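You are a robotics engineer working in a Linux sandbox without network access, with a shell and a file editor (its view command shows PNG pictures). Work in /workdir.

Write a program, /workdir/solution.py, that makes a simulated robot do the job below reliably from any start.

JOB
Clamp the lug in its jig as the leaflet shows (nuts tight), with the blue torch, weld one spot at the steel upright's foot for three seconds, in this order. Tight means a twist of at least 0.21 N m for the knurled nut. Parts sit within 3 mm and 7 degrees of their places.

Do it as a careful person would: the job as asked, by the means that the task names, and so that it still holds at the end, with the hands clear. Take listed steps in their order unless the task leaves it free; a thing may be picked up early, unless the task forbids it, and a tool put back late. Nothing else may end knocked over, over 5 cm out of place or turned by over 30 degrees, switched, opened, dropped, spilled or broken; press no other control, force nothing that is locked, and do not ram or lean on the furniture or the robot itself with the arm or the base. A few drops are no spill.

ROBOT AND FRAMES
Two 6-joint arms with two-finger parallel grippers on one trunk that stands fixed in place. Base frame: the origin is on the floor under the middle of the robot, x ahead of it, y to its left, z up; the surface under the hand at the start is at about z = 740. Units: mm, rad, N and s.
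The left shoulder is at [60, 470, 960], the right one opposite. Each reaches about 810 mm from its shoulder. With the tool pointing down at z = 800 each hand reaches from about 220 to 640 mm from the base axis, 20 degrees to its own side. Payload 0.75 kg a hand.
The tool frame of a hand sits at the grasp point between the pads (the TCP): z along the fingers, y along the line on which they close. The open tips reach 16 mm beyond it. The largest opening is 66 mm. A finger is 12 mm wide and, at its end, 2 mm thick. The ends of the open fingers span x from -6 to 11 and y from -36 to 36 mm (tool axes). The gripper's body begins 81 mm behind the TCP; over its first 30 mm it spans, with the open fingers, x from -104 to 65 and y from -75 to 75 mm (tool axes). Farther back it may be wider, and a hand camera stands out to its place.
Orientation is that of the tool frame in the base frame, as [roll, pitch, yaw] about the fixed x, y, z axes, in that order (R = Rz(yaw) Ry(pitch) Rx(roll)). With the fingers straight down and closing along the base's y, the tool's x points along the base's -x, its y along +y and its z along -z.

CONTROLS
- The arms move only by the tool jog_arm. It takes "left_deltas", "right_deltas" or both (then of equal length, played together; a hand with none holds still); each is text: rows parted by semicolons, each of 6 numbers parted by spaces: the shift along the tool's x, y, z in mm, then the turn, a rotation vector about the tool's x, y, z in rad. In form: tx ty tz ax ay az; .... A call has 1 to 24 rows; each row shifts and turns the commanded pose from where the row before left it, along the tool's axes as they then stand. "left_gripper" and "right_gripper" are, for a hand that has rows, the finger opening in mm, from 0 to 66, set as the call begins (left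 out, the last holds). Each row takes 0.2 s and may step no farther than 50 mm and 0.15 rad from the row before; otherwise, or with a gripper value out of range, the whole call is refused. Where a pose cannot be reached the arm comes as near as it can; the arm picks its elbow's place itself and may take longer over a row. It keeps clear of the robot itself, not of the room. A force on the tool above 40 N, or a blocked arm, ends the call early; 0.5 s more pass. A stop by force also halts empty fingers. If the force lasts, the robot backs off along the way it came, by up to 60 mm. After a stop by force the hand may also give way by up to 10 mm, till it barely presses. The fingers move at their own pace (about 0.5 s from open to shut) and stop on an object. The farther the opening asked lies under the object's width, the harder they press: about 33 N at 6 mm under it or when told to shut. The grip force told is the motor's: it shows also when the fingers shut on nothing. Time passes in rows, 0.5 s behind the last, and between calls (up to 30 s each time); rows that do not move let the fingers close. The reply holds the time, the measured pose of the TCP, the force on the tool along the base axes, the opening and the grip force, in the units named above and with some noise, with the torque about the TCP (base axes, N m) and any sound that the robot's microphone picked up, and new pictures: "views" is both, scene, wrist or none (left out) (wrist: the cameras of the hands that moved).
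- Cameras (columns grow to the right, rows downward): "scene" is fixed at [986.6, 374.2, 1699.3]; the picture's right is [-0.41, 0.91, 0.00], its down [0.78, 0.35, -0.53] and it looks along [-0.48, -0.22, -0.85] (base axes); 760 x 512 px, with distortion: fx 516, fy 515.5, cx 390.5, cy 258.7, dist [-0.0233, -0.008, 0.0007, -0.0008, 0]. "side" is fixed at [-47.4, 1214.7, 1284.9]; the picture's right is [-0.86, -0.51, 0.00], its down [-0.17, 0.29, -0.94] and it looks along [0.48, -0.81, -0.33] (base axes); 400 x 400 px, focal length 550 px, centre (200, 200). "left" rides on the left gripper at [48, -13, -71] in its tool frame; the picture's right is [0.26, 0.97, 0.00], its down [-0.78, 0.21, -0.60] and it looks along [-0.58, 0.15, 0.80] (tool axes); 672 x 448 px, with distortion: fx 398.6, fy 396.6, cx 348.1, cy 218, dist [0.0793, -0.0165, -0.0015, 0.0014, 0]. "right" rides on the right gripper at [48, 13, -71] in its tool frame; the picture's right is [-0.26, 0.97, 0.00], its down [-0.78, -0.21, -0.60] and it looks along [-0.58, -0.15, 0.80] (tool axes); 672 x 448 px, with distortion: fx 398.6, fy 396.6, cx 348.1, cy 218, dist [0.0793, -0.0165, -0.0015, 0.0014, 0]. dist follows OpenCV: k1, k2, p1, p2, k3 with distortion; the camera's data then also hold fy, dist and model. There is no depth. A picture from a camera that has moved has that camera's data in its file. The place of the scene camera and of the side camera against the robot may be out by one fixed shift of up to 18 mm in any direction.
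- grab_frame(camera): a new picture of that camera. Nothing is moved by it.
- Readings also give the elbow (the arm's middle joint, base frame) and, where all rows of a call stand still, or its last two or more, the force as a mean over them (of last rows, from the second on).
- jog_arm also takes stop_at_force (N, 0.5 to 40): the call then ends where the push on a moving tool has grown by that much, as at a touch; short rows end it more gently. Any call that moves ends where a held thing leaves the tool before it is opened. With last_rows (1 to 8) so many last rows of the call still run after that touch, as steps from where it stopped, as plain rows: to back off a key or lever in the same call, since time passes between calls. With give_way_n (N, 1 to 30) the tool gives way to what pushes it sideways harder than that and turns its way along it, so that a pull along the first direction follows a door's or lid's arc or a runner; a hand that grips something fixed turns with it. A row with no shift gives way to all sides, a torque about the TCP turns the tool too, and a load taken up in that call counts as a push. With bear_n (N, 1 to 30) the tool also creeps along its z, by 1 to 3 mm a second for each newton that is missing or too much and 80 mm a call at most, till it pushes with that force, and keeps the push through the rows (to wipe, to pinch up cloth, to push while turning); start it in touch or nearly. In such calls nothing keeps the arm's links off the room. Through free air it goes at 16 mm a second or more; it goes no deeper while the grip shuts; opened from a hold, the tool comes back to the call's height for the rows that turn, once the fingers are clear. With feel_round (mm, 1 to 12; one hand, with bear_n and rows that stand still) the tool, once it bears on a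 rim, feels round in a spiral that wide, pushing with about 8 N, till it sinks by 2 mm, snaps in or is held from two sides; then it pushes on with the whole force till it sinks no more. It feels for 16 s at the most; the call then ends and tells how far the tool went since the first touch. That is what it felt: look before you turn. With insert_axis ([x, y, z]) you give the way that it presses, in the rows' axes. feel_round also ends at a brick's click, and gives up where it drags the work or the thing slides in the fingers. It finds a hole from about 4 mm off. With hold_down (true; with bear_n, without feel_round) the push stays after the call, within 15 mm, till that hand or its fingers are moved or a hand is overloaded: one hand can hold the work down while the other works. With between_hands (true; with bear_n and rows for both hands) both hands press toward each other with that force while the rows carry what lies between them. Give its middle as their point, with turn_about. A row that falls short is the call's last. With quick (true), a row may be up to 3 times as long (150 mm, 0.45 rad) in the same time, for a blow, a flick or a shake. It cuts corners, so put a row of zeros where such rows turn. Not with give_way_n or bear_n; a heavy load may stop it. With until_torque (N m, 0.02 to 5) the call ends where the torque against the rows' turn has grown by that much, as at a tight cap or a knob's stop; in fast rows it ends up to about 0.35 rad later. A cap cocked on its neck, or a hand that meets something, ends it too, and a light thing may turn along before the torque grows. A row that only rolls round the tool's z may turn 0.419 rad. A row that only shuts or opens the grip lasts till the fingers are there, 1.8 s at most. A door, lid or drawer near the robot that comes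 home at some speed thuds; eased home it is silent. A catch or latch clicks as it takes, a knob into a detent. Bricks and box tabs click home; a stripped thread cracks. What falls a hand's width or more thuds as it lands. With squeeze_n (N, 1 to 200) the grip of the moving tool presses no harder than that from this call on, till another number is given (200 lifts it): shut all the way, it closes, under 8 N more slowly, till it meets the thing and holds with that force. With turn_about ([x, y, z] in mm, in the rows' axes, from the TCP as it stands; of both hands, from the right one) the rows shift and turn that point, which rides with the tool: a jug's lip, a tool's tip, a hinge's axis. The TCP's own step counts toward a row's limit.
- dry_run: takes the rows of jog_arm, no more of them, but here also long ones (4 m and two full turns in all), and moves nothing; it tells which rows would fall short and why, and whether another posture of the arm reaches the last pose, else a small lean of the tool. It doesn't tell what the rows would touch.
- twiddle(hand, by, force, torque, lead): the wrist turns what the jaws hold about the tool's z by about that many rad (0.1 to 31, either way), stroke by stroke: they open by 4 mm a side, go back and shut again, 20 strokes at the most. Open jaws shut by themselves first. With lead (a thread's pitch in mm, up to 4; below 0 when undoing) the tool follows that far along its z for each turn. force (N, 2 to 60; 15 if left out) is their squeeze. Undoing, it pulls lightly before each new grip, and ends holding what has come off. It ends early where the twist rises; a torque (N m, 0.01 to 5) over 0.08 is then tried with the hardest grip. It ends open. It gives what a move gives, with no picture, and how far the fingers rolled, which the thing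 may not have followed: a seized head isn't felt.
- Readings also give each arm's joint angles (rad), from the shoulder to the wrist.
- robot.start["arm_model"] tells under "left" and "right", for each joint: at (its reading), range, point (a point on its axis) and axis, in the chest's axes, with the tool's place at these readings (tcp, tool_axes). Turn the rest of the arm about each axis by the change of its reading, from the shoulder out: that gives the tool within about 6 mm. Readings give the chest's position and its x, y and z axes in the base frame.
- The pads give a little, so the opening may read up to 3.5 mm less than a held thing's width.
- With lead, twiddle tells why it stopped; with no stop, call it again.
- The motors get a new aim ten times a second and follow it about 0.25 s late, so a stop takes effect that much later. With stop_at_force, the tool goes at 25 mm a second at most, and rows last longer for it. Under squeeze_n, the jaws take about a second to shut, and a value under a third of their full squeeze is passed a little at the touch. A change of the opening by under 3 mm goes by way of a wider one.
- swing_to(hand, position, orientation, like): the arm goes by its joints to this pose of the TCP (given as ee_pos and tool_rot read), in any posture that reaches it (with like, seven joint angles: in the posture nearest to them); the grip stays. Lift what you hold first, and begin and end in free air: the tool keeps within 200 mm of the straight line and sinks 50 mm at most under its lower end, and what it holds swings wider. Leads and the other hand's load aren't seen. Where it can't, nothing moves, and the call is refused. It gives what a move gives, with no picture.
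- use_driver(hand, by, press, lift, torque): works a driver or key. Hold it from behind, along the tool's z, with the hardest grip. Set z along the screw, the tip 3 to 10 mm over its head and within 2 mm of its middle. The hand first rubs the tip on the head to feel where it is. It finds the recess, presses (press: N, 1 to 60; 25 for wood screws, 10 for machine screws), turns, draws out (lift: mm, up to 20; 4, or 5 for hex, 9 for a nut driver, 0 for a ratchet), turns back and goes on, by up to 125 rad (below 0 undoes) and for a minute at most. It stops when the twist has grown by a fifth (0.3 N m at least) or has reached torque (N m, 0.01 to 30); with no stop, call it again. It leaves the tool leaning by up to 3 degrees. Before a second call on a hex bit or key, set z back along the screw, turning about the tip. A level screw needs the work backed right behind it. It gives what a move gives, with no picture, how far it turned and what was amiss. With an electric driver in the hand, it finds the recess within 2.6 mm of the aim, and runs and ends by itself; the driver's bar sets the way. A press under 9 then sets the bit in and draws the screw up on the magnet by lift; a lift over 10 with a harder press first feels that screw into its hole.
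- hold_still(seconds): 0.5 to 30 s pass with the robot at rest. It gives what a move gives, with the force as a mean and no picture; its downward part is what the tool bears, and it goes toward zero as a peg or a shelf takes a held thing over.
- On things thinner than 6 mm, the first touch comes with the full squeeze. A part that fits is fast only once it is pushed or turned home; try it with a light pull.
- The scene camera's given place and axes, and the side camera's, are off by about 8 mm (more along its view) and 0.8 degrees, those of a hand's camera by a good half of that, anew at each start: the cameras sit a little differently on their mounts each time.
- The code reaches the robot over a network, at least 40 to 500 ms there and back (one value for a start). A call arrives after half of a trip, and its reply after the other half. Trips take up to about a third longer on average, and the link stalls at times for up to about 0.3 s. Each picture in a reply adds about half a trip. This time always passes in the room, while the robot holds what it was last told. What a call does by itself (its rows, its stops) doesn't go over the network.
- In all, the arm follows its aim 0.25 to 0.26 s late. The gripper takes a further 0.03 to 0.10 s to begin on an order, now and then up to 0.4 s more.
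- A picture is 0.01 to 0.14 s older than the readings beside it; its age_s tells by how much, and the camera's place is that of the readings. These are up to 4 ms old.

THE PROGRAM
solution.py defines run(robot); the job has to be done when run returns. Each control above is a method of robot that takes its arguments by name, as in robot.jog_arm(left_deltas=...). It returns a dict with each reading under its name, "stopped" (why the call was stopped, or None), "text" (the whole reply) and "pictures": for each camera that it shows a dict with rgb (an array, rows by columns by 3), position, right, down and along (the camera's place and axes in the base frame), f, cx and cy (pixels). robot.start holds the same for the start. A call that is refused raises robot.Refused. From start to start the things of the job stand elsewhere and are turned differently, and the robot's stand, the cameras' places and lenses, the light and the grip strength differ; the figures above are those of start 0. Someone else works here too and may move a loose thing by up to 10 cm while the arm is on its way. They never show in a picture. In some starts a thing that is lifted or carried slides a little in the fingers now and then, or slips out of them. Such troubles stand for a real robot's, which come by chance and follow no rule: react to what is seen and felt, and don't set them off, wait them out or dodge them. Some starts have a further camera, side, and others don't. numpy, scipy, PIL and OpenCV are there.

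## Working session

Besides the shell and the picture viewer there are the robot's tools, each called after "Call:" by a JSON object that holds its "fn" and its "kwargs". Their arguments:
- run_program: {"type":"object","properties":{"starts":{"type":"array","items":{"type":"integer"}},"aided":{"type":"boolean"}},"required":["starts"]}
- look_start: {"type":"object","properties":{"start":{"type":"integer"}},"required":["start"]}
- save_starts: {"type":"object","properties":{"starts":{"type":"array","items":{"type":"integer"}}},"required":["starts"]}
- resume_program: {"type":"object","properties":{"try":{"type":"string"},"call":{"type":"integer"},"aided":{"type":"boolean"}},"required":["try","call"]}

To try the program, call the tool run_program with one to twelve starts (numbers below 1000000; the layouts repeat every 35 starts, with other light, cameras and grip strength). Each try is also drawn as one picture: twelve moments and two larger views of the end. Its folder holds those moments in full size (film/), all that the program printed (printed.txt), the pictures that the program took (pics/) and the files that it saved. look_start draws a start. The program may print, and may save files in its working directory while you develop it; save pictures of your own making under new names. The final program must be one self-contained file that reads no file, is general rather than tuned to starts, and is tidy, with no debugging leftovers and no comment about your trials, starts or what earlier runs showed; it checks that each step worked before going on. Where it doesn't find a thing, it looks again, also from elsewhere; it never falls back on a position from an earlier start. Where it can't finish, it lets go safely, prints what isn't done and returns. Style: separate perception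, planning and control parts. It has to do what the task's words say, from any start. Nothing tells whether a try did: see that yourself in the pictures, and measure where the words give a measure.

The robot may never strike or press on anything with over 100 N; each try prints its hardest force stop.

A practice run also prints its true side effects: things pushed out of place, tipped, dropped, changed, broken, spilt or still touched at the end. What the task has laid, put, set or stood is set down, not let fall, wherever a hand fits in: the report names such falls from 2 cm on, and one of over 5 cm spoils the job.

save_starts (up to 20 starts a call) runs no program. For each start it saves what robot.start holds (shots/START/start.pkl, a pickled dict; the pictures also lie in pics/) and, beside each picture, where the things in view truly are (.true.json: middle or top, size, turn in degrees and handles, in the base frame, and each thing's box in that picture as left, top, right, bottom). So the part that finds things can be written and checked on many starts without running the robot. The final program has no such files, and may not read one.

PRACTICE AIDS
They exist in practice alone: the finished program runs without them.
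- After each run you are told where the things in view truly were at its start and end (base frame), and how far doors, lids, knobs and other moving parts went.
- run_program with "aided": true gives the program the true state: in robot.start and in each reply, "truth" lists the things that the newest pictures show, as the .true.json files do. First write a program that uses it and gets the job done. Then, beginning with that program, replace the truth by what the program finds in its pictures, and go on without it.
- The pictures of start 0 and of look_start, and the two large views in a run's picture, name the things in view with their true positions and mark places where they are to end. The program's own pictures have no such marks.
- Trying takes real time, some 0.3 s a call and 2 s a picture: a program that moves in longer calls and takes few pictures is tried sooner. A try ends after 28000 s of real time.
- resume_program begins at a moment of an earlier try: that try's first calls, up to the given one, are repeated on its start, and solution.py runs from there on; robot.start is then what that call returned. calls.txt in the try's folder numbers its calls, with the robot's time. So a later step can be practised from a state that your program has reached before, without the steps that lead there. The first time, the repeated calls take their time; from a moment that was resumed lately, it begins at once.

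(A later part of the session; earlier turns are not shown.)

```bash
cd /workdir; H=34 W=190 ./rc runs/040_start1087 runs/040_start1108 runs/040_start1090 runs/040_start1093 runs/040_start1103
```

```text
--- runs/040_start1087
56 TROUBLE the plate slipped out of the fingers
60 PATCHES [ 26.6 283.3 74.12] TRUE [-22. 155. 4.] 92.0 0
67 choose plate [-22.1 155.1 -0.2 -0.0 -0.0 92.05] [0.8 294, 0.9 334, 0.8 376] TRUE [-22. 155. 4.] 92.0 0
67 MOVE plate right final 3.6 pinch 1 askew 0 head 92 lean 35 camz 0.6 -> head 0 lean 35 camz 0.6
81 gripped 57.8 [-0.2 -0.3 -0.1 0.3 -0.0 -0.14]
125 SET plate True 0.8 664 [ 0.5 0.1 -0.2 -0.3 0.0 -0.19]
129 MOVE upright left final 5.3 pinch 0 askew 0 head 8 lean 55 camz 0.8 -> head -0 lean 55 camz 0.8
140 gripped 5.8 [ 0.2 0.2 -0.0 0.1 0.0 -0.38]
142 DROP upright [216.2 342.3 125.9 0.7 -7.5 8.22]
144 TROUBLE the upright slipped out of the fingers
149 PATCHES [189.3 374.3 105.21] TRUE [263. 336. 45.] 9.0 58
156 choose upright [178.0 473.1 -25.0 3.2 -10.0 8.64] [0.1 70, 0.4 67, 0.7 79] TRUE [263. 336. 45.] 9.0 58
164 choose upright [259.8 408.6 25.4 83.2 29.1 -43.34] [0.7 86, 0.7 294, 0.3 94] TRUE [263. 336. 45.] 9.0 58
172 choose upright [256.9 410.6 26.4 92.1 47.1 -26.19] [0.7 183, 0.4 192, 0.2 203] TRUE [263. 336. 45.] 9.0 58
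180 choose upright [258.3 410.0 27.1 -83.1 40.3 35.22] [0.7 220, 0.6 153, 0.1 247] TRUE [263. 336. 45.] 9.0 58
188 choose upright [200.3 449.6 24.9 25.3 -50.6 -84.02] [0.6 137, 0.6 185, 0.1 213] TRUE [263. 336. 45.] 9.0 58
198 choose upright [ 87.7 433.6 26.6 -2.1 8.1 -171.57] [0.3 258, 0.2 178, 0.7 156] TRUE [263. 336. 45.] 9.0 58
212 choose upright [257.3 137.5 19.6 -32.8 -72.3 -96.65] [0.8 124, 0.8 118, 0.8 133] TRUE [263. 336. 45.] 9.0 58
226 choose upright [-190.7 271.7 28.9 67.6 -57.2 66.58] [0.6 192, 0.0 170, 0.2 192] TRUE [263. 336. 45.] 9.0 58
238 choose upright [-200.0 59.8 8.3 -3.9 5.8 -89.85] [0.2 197, 0.7 172, 0.3 153] TRUE [263. 336. 45.] 9.0 58
247 choose upright [112.7 303.2 33.1 -0.1 -78.7 10.91] [0.1 207, 0.5 149, 0.3 139] TRUE [263. 336. 45.] 9.0 58
256 choose upright [-197.3 567.5 25.4 -68.0 -54.8 -65.76] [0.3 177, 0.1 192, 0.6 152] TRUE [263. 336. 45.] 9.0 58
267 choose upright [-200.3 79.6 10.9 -37.2 -22.2 -82.6 ] [0.1 203, 0.1 168, 0.6 201] TRUE [263. 336. 45.] 9.0 58
288 choose upright [ 33.6 -458.1 52.7 -48.0 -0.7 63.22] [0.2 98, 0.5 98, 0.1 170] TRUE [263. 336. 45.] 9.0 58
303 choose upright [-195.5 -354.1 43.5 -83.4 88.5 61.38] [0.6 138, 0.6 188, 0.1 101] TRUE [263. 336. 45.] 9.0 58
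321 choose upright [-197.9 331.2 16.5 2.7 16.1 -90.43] [0.6 194, 0.1 218, 0.2 165] TRUE [263. 336. 45.] 9.0 58
333 choose upright [236.1 390.8 49.5 -99.8 101.3 -35.72] [0.7 188, 0.7 202, 0.2 172] TRUE [263. 336. 45.] 9.0 58
343 choose upright [-199.2 463.8 41.5 -79.5 80.7 62.19] [0.0 180, 0.6 168, 0.3 101] TRUE [263. 336. 45.] 9.0 58
352 choose upright [ 86.4 369.0 19.2 20.3 -64.6 -153.09] [0.8 132, 0.1 188, 0.1 171] TRUE [263. 336. 45.] 9.0 58
363 choose upright [197.7 -16.6 38.5 149.1 -6.3 -87.85] [0.2 156, 0.1 200, 0.7 70] TRUE [263. 336. 45.] 9.0 58
376 choose upright [ 19.3 74.2 57.8 141.0 -9.0 -97.01] [0.2 204, 0.5 208, 0.6 199] TRUE [263. 336. 45.] 9.0 58
386 choose upright [-173.8 250.8 25.2 66.9 109.8 -92.11] [0.4 101, 0.6 179, 0.1 172] TRUE [263. 336. 45.] 9.0 58
397 choose upright [ 15.0 -195.9 39.3 -83.9 89.6 61.33] [0.4 179, 0.3 240, 0.2 118] TRUE [263. 336. 45.] 9.0 58
407 choose upright [159.2 -21.8 29.6 0.5 112.1 0.69] [0.3 150, 0.2 168, 0.6 106] TRUE [263. 336. 45.] 9.0 58
--- runs/040_start1108
126 DROP upright [ 42.6 109.6 119.9 -11.5 -14.4 -135.57]
128 TROUBLE the upright slipped out of the fingers
133 PATCHES [ -8.1 256.6 101.85] TRUE [ 4. 170. 3.] -114.0 90
139 choose upright [ -30.7 486.0 -15.6 17.7 20.3 -145.51] [0.4 85, 0.2 138, 0.6 108] TRUE [ 4. 170. 3.] -114.0 90
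146 choose upright [ 2.9 446.2 33.9 -72.1 -15.2 86.39] [0.6 219, 0.4 138, 0.1 180] TRUE [ 4. 170. 3.] -114.0 90
153 choose upright [ -4.0 404.9 3.6 -83.2 -28.9 56.2 ] [0.4 61, 0.7 87, 0.7 70] TRUE [ 4. 170. 3.] -114.0 90
161 choose upright [-153.2 389.4 7.9 -9.5 33.1 124.18] [0.1 210, 0.4 89, 0.6 187] TRUE [ 4. 170. 3.] -114.0 90
170 choose upright [242.3 255.6 -9.1 8.5 -60.2 -97.78] [0.7 110, 0.8 133, 0.1 197] TRUE [ 4. 170. 3.] -114.0 90
189 choose upright [ -26.3 115.6 -2.2 29.9 -105.9 -110.62] [0.3 169, 0.3 142, 0.2 73] TRUE [ 4. 170. 3.] -114.0 90
199 choose upright [206.9 234.3 29.6 41.0 -98.4 96.39] [0.5 172, 0.8 178, 0.1 179] TRUE [ 4. 170. 3.] -114.0 90
208 choose upright [-55.0 341.7 12.3 3.2 -4.3 33.69] [0.1 140, 0.1 172, 0.6 125] TRUE [ 4. 170. 3.] -114.0 90
218 choose upright [-118.2 30.9 58.3 86.2 -79.9 52.06] [0.2 223, 0.3 249, 0.6 231] TRUE [ 4. 170. 3.] -114.0 90
230 choose upright [ 50.2 416.5 25.3 -0.4 1. -56.12] [0.1 152, 0.1 203, 0.8 163] TRUE [ 4. 170. 3.] -114.0 90
241 choose upright [ 14.5 -155.2 31.6 85.2 82.7 -59.14] [0.2 230, 0.6 96, 0.5 113] TRUE [ 4. 170. 3.] -114.0 90
251 choose upright [ 42.7 423.5 19.4 -21.9 -42.5 117.74] [0.1 208, 0.5 192, 0.2 254] TRUE [ 4. 170. 3.] -114.0 90
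262 choose upright [ 192.0 -26.8 41.2 3.7 -118.9 -7.11] [0.2 161, 0.5 166, 0.7 122] TRUE [ 4. 170. 3.] -114.0 90
272 choose upright [157.4 -22.7 34.7 2.5 113.6 4.39] [0.3 187, 0.3 199, 0.7 190] TRUE [ 4. 170. 3.] -114.0 90
282 choose upright [ 26.8 -189.9 41.5 45. -68.3 89.94] [0.5 105, 0.2 131, 0.4 81] TRUE [ 4. 170. 3.] -114.0 90
292 choose upright [-84.0 -70.3 24. 10.5 28.8 3.05] [0.0 187, 0.4 180, 0.8 170] TRUE [ 4. 170. 3.] -114.0 90
303 choose upright [ 20.1 -186.3 40.8 60.9 57.2 -88.4 ] [0.5 128, 0.2 176, 0.3 78] TRUE [ 4. 170. 3.] -114.0 90
313 choose upright [ -2.3 -337.0 28.4 27.1 -18.2 86.41] [0.4 101, 0.2 183, 0.9 107] TRUE [ 4. 170. 3.] -114.0 90
322 choose upright [ -22.2 -357.9 13.8 3.8 -16.2 90.24] [0.3 175, 0.1 93, 0.6 137] TRUE [ 4. 170. 3.] -114.0 90
337 choose upright [273.8 87.2 7.6 31.8 -1.8 176.6 ] [0.7 176, 0.5 99, 0.5 103] TRUE [ 4. 170. 3.] -114.0 90
337 MOVE upright left [ 31.7 123.9 36.9 -75.3 -90.2 -51.75] 10.8 pinch 3 askew 15 head -0 lean 59 camz -0.9 -> head -80 lean 32 camz 0.5
340 TROUBLE the upright has moved
347 PATCHES [283.7 86.6 34.27] TRUE [ 4. 170. 3.] -114.0 90
354 choose upright [275.5 77.3 5.8 -3.4 16. -12.58] [0.7 188, 0.7 188, 0.4 112] TRUE [ 4. 170. 3.] -114.0 90
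354 TROUBLE no hand can bring the upright to its seat
GAVE UP [5] no hand can bring the upright to its seat
370 MOVE gusset left final 2.5 pinch 0 askew 0 head -145 lean 28 camz 0.5 -> head -90 lean 28 camz 0.5
382 gripped 5.1 [-0.0 0.0 -0.6 0.2 -0.0 -0.13]
384 DROP gusset [ 11.8 394.6 113.0 2.7 -0.9 -52.2 ]
386 TROUBLE the gusset slipped out of the fingers
390 PATCHES [ 10.1 387.1 77.85] TRUE [ 33. 370. 31.] -56.0 0
--- runs/040_start1090
109 DROP upright [-38.3 444.2 164.3 -3.2 -4.7 29.68]
111 TROUBLE the upright slipped out of the fingers
115 PATCHES [-32.8 434.0 106.95] TRUE [-27. 497. 20.] -2.0 90
122 choose upright [-37.7 467.4 14.1 -89.6 1.8 -1.54] [0.8 193, 0.9 170, 0.8 229] TRUE [-27. 497. 20.] -2.0 90
122 MOVE upright left final 8.7 pinch 11 askew 0 head -72 lean 10 camz 0.2 -> head -94 lean 81 camz -0.9
132 gripped 15.6 [-0.1 0.0 -0.0 0.0 -0.2 -0.15]
196 SET upright True 0.7 355 [ 0.0 -0.3 -0.4 0.0 0.1 0.19]
199 MOVE gusset left final 3.0 pinch 0 askew 0 head -141 lean 36 camz 0.6 -> head -90 lean 35 camz 0.6
208 gripped 4.8 [-0. -0.4 0.6 -0.1 0.0 -0.2 ]
210 DROP gusset [ 48.7 185.9 142.6 9.0 -2.5 -21.35]
212 TROUBLE the gusset slipped out of the fingers
216 PATCHES [ 18.4 272.5 94.46] TRUE [ 75. 171. 3.] -95.0 90
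226 choose gusset [ 14.0 445.4 15.1 17.3 -9.2 38.63] [0.0 130, 0.2 44, 0.7 110] TRUE [ 28. 366. 31.] -52.0 0
233 choose gusset [ 6.1 423.5 14.6 -96.4 46.1 93.75] [0.3 80, 0.3 71, 0.2 88] TRUE [ 28. 366. 31.] -52.0 0
241 choose gusset [-20.9 489.8 13.1 42.0 38.2 23.17] [0.3 71, 0.0 84, 0.5 104] TRUE [ 28. 366. 31.] -52.0 0
248 choose gusset [-88.7 464.1 9.1 35.7 85.8 -46.46] [0.4 69, 0.5 77, 0.7 43] TRUE [ 28. 366. 31.] -52.0 0
258 choose gusset [-201.8 402.8 21.4 -3.4 -127.2 -124.79] [0.4 117, 0.1 105, 0.5 113] TRUE [ 28. 366. 31.] -52.0 0
271 choose gusset [-37.6 466.1 -0.1 -56.4 -94.1 102.03] [0.7 46, 0.9 55, 0.7 56] TRUE [ 28. 366. 31.] -52.0 0
282 choose gusset [ 271.5 98.1 9.0 -108.8 -43.4 4.55] [0.7 58, 0.8 81, 0.7 59] TRUE [ 75. 171. 3.] -95.0 90
294 choose gusset [ 69.1 351.3 5.0 45.3 -30.1 -45.25] [0.3 64, 0.3 103, 0.4 102] TRUE [ 28. 366. 31.] -52.0 0
305 choose gusset [210.4 361.6 17.0 -48.8 45.0 128.84] [0.5 112, 0.7 100, 0.4 118] TRUE [ 28. 366. 31.] -52.0 0
305 MOVE gusset left final 3.7 pinch 0 askew 0 head -142 lean 35 camz -0.6 -> head -90 lean 35 camz -0.6
315 gripped 4.8 [ 0.2 0.2 -0.4 -0.0 0.1 -0.1 ]
345 SET gusset True 0.7 197 [-0.0 0.2 0.0 0.4 -0.3 0.18]
348 MOVE gusset left [-97.8 227.5 7.4 0. 0. 153.52] 9.7 pinch 4 askew 0 head -62 lean 52 camz -0.7 -> head -26 lean 0 camz 0.0
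350 TROUBLE the gusset has moved
357 PATCHES [205.2 371.6 25.99] TRUE [ 75. 171. 3.] -95.0 90
364 choose gusset [206.7 356.7 17.4 -69.6 -26.8 -49.28] [0.5 115, 0.8 96, 0.5 110] TRUE [ 75. 171. 3.] -95.0 90
364 MOVE gusset left [-59.0 223.7 7.4 0. 0. -61.08] 6.5 pinch 0 askew 15 head -47 lean 48 camz -0.2 -> head 29 lean 49 camz 0.8
368 TROUBLE the gusset has moved
376 PATCHES [207.4 371.6 21.71] TRUE [ 75. 171. 3.] -95.0 90
383 choose gusset [206.6 357.6 17.7 -69.8 -27.0 -49.68] [0.5 118, 0.8 99, 0.5 112] TRUE [ 75. 171. 3.] -95.0 90
383 MOVE gusset left [-57.2 233.6 7.4 0. 0. -55.72] 6.5 pinch 0 askew 15 head -47 lean 48 camz -0.2 -> head 34 lean 49 camz 0.8
387 TROUBLE the gusset has moved
--- runs/040_start1093
50 TROUBLE the plate slipped out of the fingers
54 PATCHES [-12.4 318.6 73. ] TRUE [-31. 269. 9.] 7.0 4
61 choose plate [-31.6 270.0 5.1 1.0 -4.0 7.49] [0.9 378, 0.8 300, 0.8 294] TRUE [-31. 269. 9.] 7.0 4
61 MOVE plate left [-120.7 146.0 0. 0. 0. 82.79] 4.8 pinch 0 askew 0 head -174 lean 24 camz 0.4 -> head -97 lean 28 camz 0.5
73 gripped 57.6 [-0.0 -0.4 -0.3 0.2 0.0 -0.03]
90 MOVE plate right final 2.5 pinch 0 askew 0 head 84 lean 20 camz 0.3 -> head 0 lean 20 camz 0.3
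105 gripped 57.8 [-0.5 -1.3 0.5 -0.1 -0.1 -0.41]
146 SET plate True 0.9 686 [-0.1 -0.1 0.1 0.0 0.0 -0.14]
150 MOVE upright left final 5.0 pinch 0 askew 0 head 19 lean 55 camz 0.8 -> head -0 lean 55 camz 0.8
163 gripped 5.6 [-0.9 0.2 -0.9 0.3 -0.1 -0.32]
165 DROP upright [105.1 446.8 102.4 0.2 -0.6 18.67]
167 TROUBLE the upright slipped out of the fingers
172 PATCHES [110.0 432.1 96.77] TRUE [105. 447. 53.] 19.0 0
179 choose upright [104.1 446.4 25.0 0.2 -0.0 18.93] [0.7 239, 0.8 212, 0.6 173] TRUE [105. 447. 53.] 19.0 0
179 MOVE upright left final 5.0 pinch 0 askew 0 head 19 lean 55 camz 0.8 -> head 0 lean 55 camz 0.8
188 gripped 5.6 [ 0.2 -0.4 0.3 0.1 0.4 0.37]
224 SET upright True 0.8 352 [ 0.1 0.0 -0.0 0.2 0.0 0.1 ]
228 MOVE gusset left [-22.5 230.7 7.4 0. 0. 128.19] 5.0 pinch 0 askew 0 head 19 lean 28 camz 0.5 -> head -142 lean 28 camz 0.5
239 gripped 5.0 [ 0.0 -0.3 -0.0 0.0 -0.0 0.21]
241 DROP gusset [103.7 410.1 133.2 -5.5 -3.1 -59.02]
243 TROUBLE the gusset slipped out of the fingers
248 PATCHES [100.3 405.9 86. ] TRUE [128. 360. 31.] -70.0 0
258 choose gusset [ 9.5 367.3 26.6 -109.9 72.8 -36.54] [0.7 96, 0.7 118, 0.6 100] TRUE [ 20. 372. 17.] -67.0 128
258 MOVE gusset left [-72.7 288.4 7.4 0. 0. 9.77] 5.1 pinch 0 askew 0 head 20 lean 28 camz 0.5 -> head 100 lean 28 camz 0.5
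269 gripped 5.0 [-0.0 0.3 -0.3 0.0 -0.0 -0.02]
286 MOVE gusset left final 3.1 pinch 0 askew 0 head -80 lean 45 camz 0.7 -> head -90 lean 45 camz 0.7
296 gripped 5.0 [ 0.3 -0.3 0.3 0.0 0.0 -0.07]
356 SET gusset True 0.8 151 [-0.1 0.5 -0.2 0.1 -0.1 0.59]
359 TROUBLE no hand can bring the gusset to its seat
GAVE UP [7] no hand can bring the gusset to its seat
ALL DONE
--- runs/040_start1103
115 TROUBLE the upright slipped out of the fingers
123 PATCHES [135.3 457.5 52.99] TRUE [140. 457. 45.] -21.0 0
129 choose upright [136.7 457.8 13.6 0.6 0.1 159.36] [0.7 171, 0.9 201, 0.7 129] TRUE [140. 457. 45.] -21.0 0
129 MOVE upright left final 3.3 pinch 0 askew 0 head -21 lean 55 camz 0.8 -> head 0 lean 55 camz 0.8
138 gripped 5.5 [ 0.0 -0.1 -0.3 -0.1 0.1 -0.29]
140 DROP upright [139.4 449.4 130.3 1.0 -5.1 155.3 ]
142 TROUBLE the upright slipped out of the fingers
147 PATCHES [142.4 413.5 104.15] TRUE [108. 436. 20.] -60.0 90
154 choose upright [129.6 448.6 16.8 80.1 -46.7 -47.58] [0.7 220, 0.8 201, 0.7 203] TRUE [108. 436. 20.] -60.0 90
154 MOVE upright left final 8.8 pinch 11 askew 0 head 53 lean 9 camz 0.2 -> head -94 lean 81 camz -0.9
168 gripped 15.1 [-2.0 -0.1 1.1 0.1 -0.1 0.18]
171 TROUBLE the upright slipped out of the fingers
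176 PATCHES [ 98.2 396.6 71.26] TRUE [ 92. 431. 23.] -59.0 101
183 choose upright [111.5 445.6 26.6 83.0 -60.0 -29.23] [0.8 261, 0.8 153, 0.7 232] TRUE [ 92. 431. 23.] -59.0 101
183 MOVE upright left final 9.7 pinch 11 askew 0 head 3 lean 23 camz 0.2 -> head -94 lean 81 camz -0.9
197 gripped 16.2 [-2.5 -1.5 0.9 0.3 -0.4 -0.07]
345 SET upright False 0.2 324 [-1.2 -0.3 6.3 1.7 0.8 -0.33]
345 TROUBLE the upright does not rest on its seat
357 PATCHES [-0.8 -7.1 62.68] TRUE [-59. 154. 3.] -49.0 90
364 choose upright [-39.0 170.8 1.2 83.7 -38.7 -38.97] [0.6 233, 0.8 106, 0.7 214] TRUE [-59. 154. 3.] -49.0 90
364 MOVE upright left final 10.7 pinch 12 askew 0 head 20 lean 10 camz 0.2 -> head -86 lean 81 camz -0.9
378 gripped 14.8 [-0.4 -1.4 0.9 0.3 -0.2 -0.15]
570 TROUBLE the upright does not go down onto its place
590 PATCHES [-25.9 198.5 37.03] TRUE [-26. 199. 36.] 110.0 0
597 choose upright [-28.4 197.3 6.0 0.6 0.0 109.88] [0.7 207, 0.8 258, 0.6 181] TRUE [-26. 199. 36.] 110.0 0
597 MOVE upright left final 3.2 pinch 0 askew 0 head -70 lean 62 camz 0.9 -> head 0 lean 62 camz 0.9
608 gripped 5.5 [-0.0 -0.0 0.2 -0.2 -0.0 -0.14]
679 SET upright True 0.7 321 [ 0.2 -0.3 -0.0 0.2 0.0 0.42]
683 MOVE gusset left [-121.7 240.1 7.4 0. 0. 15.82] 5.2 pinch 0 askew 0 head -21 lean 28 camz 0.5 -> head 106 lean 28 camz 0.5
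693 gripped 4.9 [-0.4 -0.4 -0.2 -0.0 0.0 0.21]
696 DROP gusset [-78.6 248.8 100.6 -7.9 -16.4 54.23]
698 TROUBLE the gusset slipped out of the fingers
702 PATCHES [ 3.5 321.4 76.71] TRUE [-133. 242. 3.] -173.0 90
709 choose gusset [-122.6 249.8 2.3 31. -85.2 31.65] [0.5 125, 0.6 132, 0.7 120] TRUE [-133. 242. 3.] -173.0 90
```

```bash
cd /workdir; for s in 1087 1108 1090; do echo == $s; grep -E "PATCHES" runs/040_start$s/printed.txt | cut -c1-330 | head -4; ls runs/040_start$s | grep change; done
```

```text
== 1087
60 PATCHES [ 26.69 283.35 74.12] [(3.3, -27.0, 186.0), (2.9, -28.0, 121.0), (2.7, 89.0, 408.0), (2.3, 90.0, 350.0), (1.2, 84.0, 396.0)] TRUE [-22. 155.   4.] 92.0 0
149 PATCHES [189.34 374.36 105.21] [(2.7, 168.0, 464.0), (2.4, 267.0, 314.0), (1.4, 258.0, 369.0), (1.5, 274.0, 444.0), (1.2, 169.0, 469.0), (1.1, 221.0, 321.0), (0.8, 262.0, 228.0), (0.6, 179.0, 400.0)] TRUE [263. 336.  45.] 9.0 58
456 PATCHES [ 33.98 -78.23 33.23] [(2.4, 268.0, 317.0), (2.7, 168.0, 464.0), (1.4, 259.0, 371.0), (1.5, 274.0, 444.0), (1.0, 221.0, 327.0), (1.2, 169.0, 469.0), (0.8, 262.0, 228.0), (0.5, 179.0, 401.0)] TRUE [263. 336.  45.] 9.0 58
617 PATCHES [237.38 141.53 45.4 ] [(2.4, 267.0, 315.0), (1.2, 237.0, 142.0), (2.7, 168.0, 464.0), (1.4, 258.0, 370.0), (0.9, 262.0, 229.0), (1.5, 274.0, 444.0), (1.1, 221.0, 321.0), (0.6, 179.0, 401.0)] TRUE [263. 336.  45.] 9.0 58
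v0060a_change.png
v0149a_change.png
v0456a_change.png
v0617a_change.png
== 1108
133 PATCHES [ -8.18 256.64 101.85] [(3.0, -39.0, 469.0), (1.2, -41.0, 470.0), (0.9, -31.0, 412.0), (0.5, -149.0, 450.0)] TRUE [  4. 170.   3.] -114.0 90
347 PATCHES [283.77 86.64 34.27] [(1.2, 284.0, 87.0), (2.9, -39.0, 468.0), (0.8, -27.0, 411.0), (0.5, -140.0, 446.0)] TRUE [  4. 170.   3.] -114.0 90
390 PATCHES [ 10.1 387.14 77.85] [(2.6, -5.0, 418.0), (3.0, 79.0, 451.0), (1.7, 100.0, 433.0), (1.2, -8.0, 421.0), (1.3, 68.0, 420.0)] TRUE [ 33. 370.  31.] -56.0 0
v0133a_change.png
v0347a_change.png
v0390a_change.png
== 1090
115 PATCHES [-32.82 434.01 106.95] [(3.2, -40.0, 533.0), (2.7, -49.0, 457.0), (1.2, -49.0, 458.0), (0.7, 8.0, 481.0), (0.4, -18.0, 402.0), (0.4, -83.0, 519.0)] TRUE [-27. 497.  20.] -2.0 90
216 PATCHES [ 18.49 272.56 94.46] [(2.3, -11.0, 410.0), (1.2, -13.0, 412.0), (0.6, -5.0, 481.0), (0.5, -98.0, 458.0), (0.5, -182.0, 415.0), (0.4, -34.0, 513.0)] TRUE [ 75. 171.   3.] -95.0 90
357 PATCHES [205.2 371.61 25.99] [(1.2, 205.0, 372.0)] TRUE [ 75. 171.   3.] -95.0 90
376 PATCHES [207.41 371.67 21.71] [(1.2, 207.0, 372.0)] TRUE [ 75. 171.   3.] -95.0 90
v0115a_change.png
v0216a_change.png
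v0357a_change.png
v0376a_change.png
v0395a_change.png
v0414a_change.png
```

```bash
cd /workdir; cat src/c_fit.py
```

```text
# ======================================================================================
# Perception: fitting the shapes' edges to pictures
# ======================================================================================

class Frame:
    """A pose to be estimated, with what is expected of it; without `sigma` it is taken as known."""

    def __init__(self, local, sigma=None, parent=None):
        self.local, self.expected, self.sigma, self.parent = local.copy(), local.copy(), sigma, parent
        self.covariance = np.zeros((6, 6))

    @property
    def world(self):
        return self.parent.world @ self.local if self.parent else self.local

    def free_chain(self):
        return [self] * (self.sigma is not None) + (self.parent.free_chain() if self.parent else [])


class Body:
    """A shape at a frame. With weight 0 it only hides what lies behind it."""

    def __init__(self, shape, frame, weight=1.0):
        self.shape, self.frame, self.weight = shape, frame, weight

    def hides(self, eye, points):
        back, hidden = inv(self.frame.world), np.zeros(len(points), bool)
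        for prism in self.shape.prisms if len(points) else ():
            hidden |= prism.hides(apply(back, eye), apply(back, points))
        return hidden


class View:
    """A picture whose camera sits at `mount` on `frame`."""

    ANGLES = 12
    FAR = 1e4

    def __init__(self, picture, frame, mount=np.eye(4)):
        self.rgb = np.ascontiguousarray(picture["rgb"], dtype=np.uint8)
        self.frame, self.mount = frame, mount
        self.focal = np.array([picture["f"], picture.get("fy", picture["f"])], float)
        self.centre = np.array([picture["cx"], picture["cy"]], float) - 0.5
        self.dist = np.array(picture.get("dist", np.zeros(5)), float)
        self.sight = np.zeros(self.rgb.shape[:2], np.float32)
        self.sight[3:-3, 3:-3] = self.FAR
        self.tones = cv2.GaussianBlur(np.sqrt(self.rgb.astype(np.float32) + 25.0) * 22.0, (0, 0), 0.7)
        self.fresh, self._edge_maps = 1, {}

    @property
    def camera(self):
        return self.frame.world @ self.mount

    def project(self, points):
        """Pixels of world points; those far outside the picture come out as large numbers."""
        local = apply(inv(self.camera), points)
        x, y = (local[:, :2] / np.maximum(local[:, 2:], 1.0)).T
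        k1, k2, p1, p2, k3 = self.dist
        r2 = np.minimum(x * x + y * y, 1.5)
        radial = 1 + r2 * (k1 + r2 * (k2 + r2 * k3))
        near = r2 < 1.5
        u = x * radial + near * (2 * p1 * x * y + p2 * (r2 + 2 * x * x))
        v = y * radial + near * (2 * p2 * x * y + p1 * (r2 + 2 * y * y))
        return np.c_[u, v] * self.focal + self.centre

    def rays(self, pixels):
        K = np.array([[self.focal[0], 0, self.centre[0]], [0, self.focal[1], self.centre[1]], [0, 0, 1]])
        flat = cv2.undistortPoints(np.asarray(pixels, float).reshape(-1, 1, 2), K, self.dist)[:, 0]
        return np.c_[flat, np.ones(len(flat))] @ self.camera[:3, :3].T

    def at_height(self, pixels, z):
        rays, eye = self.rays(pixels), self.camera[:3, 3]
        return eye + rays * ((z - eye[2]) / np.minimum(rays[:, 2:], -1e-3))

    def depths(self, points):
        return (points - self.camera[:3, 3]) @ self.camera[:3, 2]

    def shows(self, pixels, depths=FAR - 1):
        """Whether the sight through these pixels is free as far as these depths."""
        rows, columns = self.sight.shape
        cells = np.round(pixels).clip(0, [columns - 1, rows - 1]).astype(int)
        return (self.sight[cells[..., 1], cells[..., 0]] > depths) & (depths > 10)

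    def flow(self, points, frame):
        """How the pixels of world points move with each of a frame's six steps: n x 2 x 6."""
        camera, world = self.camera, frame.world
        local = apply(inv(camera), points)
        lens = np.zeros((len(points), 2, 3))
        lens[:, 0, 0] = lens[:, 1, 1] = 1
        lens[:, :, 2] = -local[:, :2] / local[:, 2:]
        lens *= self.focal[:, None] / local[:, 2, None, None]
        axes = world[:3, :3].T
        motion = np.concatenate([np.broadcast_to(axes, (len(points), 3, 3)),
                                 np.cross(axes, (points - world[:3, 3])[:, None])], 1)
        return lens @ (motion @ camera[:3, :3]).transpose(0, 2, 1)

    def discount(self, bodies, longest):
        """Keep the edges of known bodies, and straight ones of over `longest` pixels, out of the hunts in this view."""
        known = np.zeros(self.sight.shape, np.uint8)
        for pixel in np.vstack([Trace(self, body, bodies).pixels for body in bodies]):
            cv2.circle(known, np.round(pixel).astype(int), 6, 1, -1)
        lines = cv2.HoughLinesP(np.uint8(self.edge_maps(2).max(0) > 0.5), 1, 0.01, 50, None, longest, 1)
        for line in () if lines is None else lines.reshape(-1, 2, 2):
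            cv2.line(known, *line, 1, 7)
        self.fresh, self._edge_maps = 1 - known, {}
        self.sight = np.minimum(self.sight, self.FAR - np.float32(0.5) * known)

    def tinted(self, tint):
        """Which pixels have a tint, with the picture's commonest one taken as grey."""
        logs = np.log(cv2.GaussianBlur(self.rgb.astype(np.float32), (0, 0), 1.2) + 8)
        tints = logs[..., :2] - logs[..., 1:]
        plain = np.abs(tints - 0.05).max(-1) < 0.15
        tints -= np.median(tints[plain], 0) if plain.any() else 0
        along, across = tints @ unit(tint), tints @ unit([-tint[1], tint[0]])
        return (along > 0.55 * np.linalg.norm(tint)) & (np.abs(across) < 0.03 + 0.17 * along)

    def news(self, before):
        """Around each pixel, how far the tones and edges go beyond those of an earlier view from the same place."""
        old, new = (np.sqrt(sum(cv2.Sobel(view.tones, cv2.CV_32F, k, 1 - k, scale=0.125) ** 2 for k in (0, 1)).mean(2))
                    for view in (before, self))
        tones = np.maximum(self.tones - cv2.dilate(before.tones, None), cv2.erode(before.tones, None) - self.tones)
        news = cv2.GaussianBlur((new - cv2.dilate(old, None)).clip(0, 3) + tones.clip(0, 8).mean(2) / 8, (0, 0), 4)
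        return (news - np.median(news)) * (self.sight > 0)

    def edge_maps(self, slack):
        """For each direction, how clear an edge lies within about `slack` pixels: from 0 to 1."""
        if slack not in self._edge_maps:
            smooth = cv2.GaussianBlur(self.tones, (0, 0), 0.9)
            gx, gy = (cv2.Sobel(smooth, cv2.CV_32F, k, 1 - k, scale=0.125) for k in (1, 0))
            xx, xy, yy = (gx * gx).mean(2), (gx * gy).mean(2), (gy * gy).mean(2)
            strength = self.fresh * (xx + yy) / (xx + yy + 9.0)
            direction = 0.5 * np.arctan2(2 * xy, xx - yy)
            disc = cv2.getStructuringElement(cv2.MORPH_ELLIPSE, (slack // 2 * 2 + 1,) * 2)
            maps = np.array([cv2.GaussianBlur(cv2.dilate(strength * np.cos(direction - np.float32(a)) ** 12, disc),
                                              (0, 0), 0.5 * slack)
                             for a in np.arange(self.ANGLES) * np.pi / self.ANGLES])
            self._edge_maps[slack] = maps - 0.5 * maps.mean(0)
        return self._edge_maps[slack]


class Trace:
    """Points along the edges of a body that a view should show."""

    def __init__(self, view, body, bodies, spacing=4.0):
        self.view, self.body = view, body
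        world, edges = body.frame.world, body.shape.edges
        eye = apply(inv(world), view.camera[:3, 3])
        sight = unit(eye - 0.5 * (edges[:, 0:3] + edges[:, 3:6]))
        one, two = (sight * edges[:, 6:9]).sum(1) > 0, (sight * edges[:, 9:12]).sum(1) > 0
        index = np.flatnonzero(np.where(edges[:, 12] > 0, one != two, one | two))
        start, way = edges[index, 0:3], edges[index, 3:6] - edges[index, 0:3]
        distance = np.linalg.norm(start + 0.5 * way - eye, axis=1)
        counts = np.ceil(np.linalg.norm(way, axis=1) * view.focal[0] / distance / spacing).clip(1, 200).astype(int)
        which = np.repeat(np.arange(len(index)), counts)
        share = (np.arange(len(which)) - (np.cumsum(counts) - counts)[which] + 0.5) / counts[which]
        local = start[which] + way[which] * share[:, None]
        points = apply(world, local)
        pixels = view.project(points)
        tangents = (view.project(apply(world, local + 0.1 * (way / counts[:, None])[which])) - pixels) * 10
        lengths = np.linalg.norm(tangents, axis=1)
        depths = view.depths(points)
        keep = view.shows(pixels, depths) & (lengths > 0.2)
        for other in bodies:
            keep[keep] = ~other.hides(view.camera[:3, 3], points[keep])
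        self.edge, self.share = index[which][keep], share[keep]  #DBG
        self.local, self.ways = local[keep], way[which][keep]
        self.pixels, self.tangents = pixels[keep], unit(tangents[keep])
        self.normals, self.depths = self.tangents[:, ::-1] * [1, -1], depths[keep]
        self.weights = (np.minimum(lengths / spacing, 1.5) * edges[index, 13][which])[keep] * body.weight

    def flows(self):
        """For each free frame that matters here, how the points' pixels move with it."""
        points = apply(self.body.frame.world, self.local)
        carried, carrying = self.body.frame.free_chain(), self.view.frame.free_chain()
        return {frame: sign * self.view.flow(points, frame)
                for sign, chain, other in ((1, carried, carrying), (-1, carrying, carried))
                for frame in chain if frame not in other}

    def find_edges(self, reach):
        """Look across the expected edge for those in the picture, up to `reach` pixels to each side."""
        across = np.arange(-reach - 2, reach + 3.0)
        self.offsets = self.strengths = np.zeros((0, len(across) - 4))
        if not len(self.pixels):
            return
        lines = self.pixels[:, None] + across[:, None] * self.normals[:, None]
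        profile = sum(cv2.remap(self.view.tones, (lines + k * self.tangents[:, None]).astype(np.float32), None,
                                cv2.INTER_CUBIC, borderMode=cv2.BORDER_REPLICATE) for k in (-1.6, 0, 1.6)) / 3
        slope = np.sqrt(((profile[:, 2:] - profile[:, :-2]) ** 2).mean(2)) / 2
        left, middle, right = slope[:, :-2], slope[:, 1:-1], slope[:, 2:]
        peak = (middle >= left) & (middle > right)
        peak &= self.view.shows(lines[:, 2:-2], self.depths[:, None])
        fine = 0.5 * (right - left) / np.maximum(2 * middle - left - right, 1e-6)
        self.offsets = across[2:-2] + fine.clip(-0.5, 0.5)
        self.strengths = peak * middle ** 3 / (middle ** 3 + 12.0) * (middle / (middle.max(1)[:, None] + 1e-6)) ** 0.3

    def match(self, scale):
        """Each point's distance to its likeliest edge (pixels), and how well that fits: from 0 to 1."""
        now = self.view.project(apply(self.body.frame.world, self.local))
        misses = self.offsets - ((now - self.pixels) * self.normals).sum(1)[:, None]
        fits = self.strengths / (1 + (misses / (2 * scale)) ** 2) ** 2
        best = (np.arange(len(fits)), fits.argmax(1))
        return misses[best], fits[best]


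class Fit:
    """Moves the free frames of views and bodies until the bodies' edges lie on those in the pictures."""

    def __init__(self, views, bodies, reaches=(8, 4, 3)):
        frames = list(dict.fromkeys(f for thing in [*views, *bodies] for f in thing.frame.free_chain()))
        self.views, self.bodies = views, bodies
        for reach in reaches:
            self.traces = [Trace(v, b, bodies) for v in views for b in bodies if b.weight > 0]
            for trace in self.traces:
                trace.find_edges(reach)
            if frames:
                slopes = [self._slopes(trace, frames) for trace in self.traces]
                for scale in np.geomspace(0.35 * reach, max(0.15 * reach, 0.6), 5):
                    self._step(frames, slopes, scale)

    @staticmethod
    def _slopes(trace, frames):
        flows = trace.flows()
        return np.hstack([np.einsum("ni,nij->nj", trace.normals, flows[f]) if f in flows
                          else np.zeros((len(trace.local), 6)) for f in frames])

    def _step(self, frames, slopes, scale):
        firmness = np.concatenate([f.sigma ** -2.0 for f in frames])
        A = np.diag(firmness)
        b = firmness * np.concatenate([to_step(inv(f.local) @ f.expected) for f in frames])
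        for trace, J in zip(self.traces, slopes):
            misses, fits = trace.match(scale)
            weights = trace.weights * fits / (2.5 * scale) ** 2
            A += J.T @ (J * weights[:, None])
            b += J.T @ (weights * misses)
        covariance = np.linalg.inv(A)
        for k, (frame, step) in enumerate(zip(frames, (covariance @ b).reshape(-1, 6))):
            frame.local = frame.local @ from_step(step)
            frame.covariance = covariance[6 * k:6 * k + 6, 6 * k:6 * k + 6]

    def support(self, body=None, view=None):
        """The share of the expected edges that the pictures show, and how many points tell so."""
        found = total = 0.0
        for trace in self.traces:
            if body in (None, trace.body) and view in (None, trace.view):
                found += trace.weights @ trace.match(1.0)[1]
                total += trace.weights.sum()
        return found / max(total, 1e-6), total


def search(views, bodies, frame, steps, slack, only=None):
    """Give a frame the one of many small steps (n x 6) that puts most edges near those in the pictures."""
    scores, total = np.zeros(len(steps)), 1e-6
    for view, body in itertools.product(views, only or bodies):
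        trace = Trace(view, body, bodies, spacing=7.0)
        flow = trace.flows().get(frame)
        if flow is None or body.weight == 0 or not len(flow):
            continue
        maps = np.where(view.sight > np.median(trace.depths), view.edge_maps(slack), np.float32(0.1))
        layer = np.round(np.arctan2(*trace.normals.T[::-1]) / np.pi * view.ANGLES).astype(int) % view.ANGLES
        for k in range(0, len(steps), 1000):
            moved = np.round(trace.pixels[:, :, None] + flow @ steps[k:k + 1000].T).astype(int)
            u, v = moved[:, 0].clip(0, maps.shape[2] - 1), moved[:, 1].clip(0, maps.shape[1] - 1)
            scores[k:k + 1000] += trace.weights @ maps[layer[:, None], v, u]
        total += trace.weights.sum()
    off = (steps - to_step(inv(frame.local) @ frame.expected)) / frame.sigma
    scores = scores / total - 0.002 * (off ** 2).sum(1)
    frame.local = frame.local @ from_step(steps[scores.argmax()])
    return scores.max()


SIGHTS = np.array([apply(rz(137.508 * k), (np.sqrt(1 - z * z), 0, z)) for k, z in enumerate(np.linspace(-1, 1, 160))])


@functools.cache
def outline(shape, sight):
    """What a shape shows toward one of the SIGHTS: the starts and ends of 48 bits of edge, and the edges' length."""
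    facing = Rotation.align_vectors([-SIGHTS[sight]], [[0, 0, 1]])[0].as_matrix()
    camera = pose(shape.middle + SIGHTS[sight] * 6 * shape.radius, facing)
    body = Body(shape, Frame(np.eye(4)))
    trace = Trace(View(dict(rgb=np.zeros((140, 140, 3)), f=360, cx=70, cy=70), Frame(camera)), body, [body])
    chosen = np.searchsorted(np.cumsum(trace.weights), (np.arange(48) + 0.5) * trace.weights.sum() / 48)
    return np.vstack([trace.local[chosen], (trace.local + unit(trace.ways))[chosen]]), trace.weights.sum()


def rate(view, shape, places, slack):
    """For each of many poses, how well a shape's edges lie within `slack` mm of those in the picture."""
    middles = apply_each(places, shape.middle[None])[:, 0]
    eyes = np.einsum("nji,nj->ni", places[:, :3, :3], view.camera[:3, 3] - middles)
    sights, which = np.unique((eyes @ SIGHTS.T).argmax(1), return_inverse=True)
    points, lengths = map(np.array, zip(*[outline(shape, sight) for sight in sights]))
    pixels = view.project(apply_each(places, points[which]).reshape(-1, 3))
    start, end = pixels.reshape(len(places), 2, -1, 2).transpose(1, 3, 0, 2)
    layer = np.round((np.arctan2(*(end - start)[::-1]) / np.pi + 0.5) * view.ANGLES).astype(int) % view.ANGLES
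    u, v = (np.round(p).clip(0, size - 1).astype(int) for p, size in zip(start, view.sight.shape[::-1]))
    maps = view.edge_maps(2 * int(np.clip(slack * view.focal[0] / np.median(view.depths(middles)) / 2, 1, 8)))
    return ((maps[layer, v, u] - 0.15) * (view.sight[v, u] == View.FAR)).mean(1) * lengths[which] ** 0.3


def hunt(views, shape, guesses, level=True):
    """Sift many guessed poses of a shape and jiggle the good ones. Gives the best few that differ."""
    def score(places, slack):
        return sum(np.concatenate([rate(view, shape, part, slack) for part in np.array_split(places, 1 + len(places) // 5000)])
                   for view in views)
    reach = 2.5 + 0.05 * shape.radius
    scores = score(guesses, 2 * reach)
    for count in (200, 80, 40, 25, 16):
        guesses = guesses[np.argsort(-scores)[:4000]]
        middles = apply_each(guesses, shape.middle[None])[:, 0]
        cells = np.round(np.c_[middles / shape.radius, 1.3 * guesses[:, :3, :3].reshape(-1, 9)]).astype(int)
        kept = np.repeat(np.sort(np.unique(cells, axis=0, return_index=True)[1])[:count], 30)
        steps = CHANCE.normal(0, 0.5 * reach, (len(kept), 6)) / np.repeat([1, shape.radius], 3)
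        steps[:, 2:5] *= not level
        steps[::30] = 0
        guesses = pose(middles[kept]) @ from_step(steps) @ pose(-middles[kept]) @ guesses[kept]
        scores = score(guesses, 1.5 * reach).reshape(-1, 30)
        guesses, scores = guesses[30 * np.arange(len(scores)) + scores.argmax(1)], scores.max(1)
        reach *= 0.7
    return guesses[np.argsort(-scores)[:10]]


def step_grid(spans, pitches, axes=np.eye(3)):
    """All steps within six spans (mm, then degrees), given along `axes`."""
    ranges = [np.arange(-(span // pitch), span // pitch + 1) * pitch for span, pitch in zip(spans, pitches)]
    grid = np.array(np.meshgrid(*ranges)).reshape(6, -1).T
    return np.c_[grid[:, :3] @ axes.T, np.radians(grid[:, 3:]) @ axes.T]
```

View /workdir/runs/040_start1108/v0133a_change.png

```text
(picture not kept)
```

View /workdir/runs/040_start1090/v0216a_change.png

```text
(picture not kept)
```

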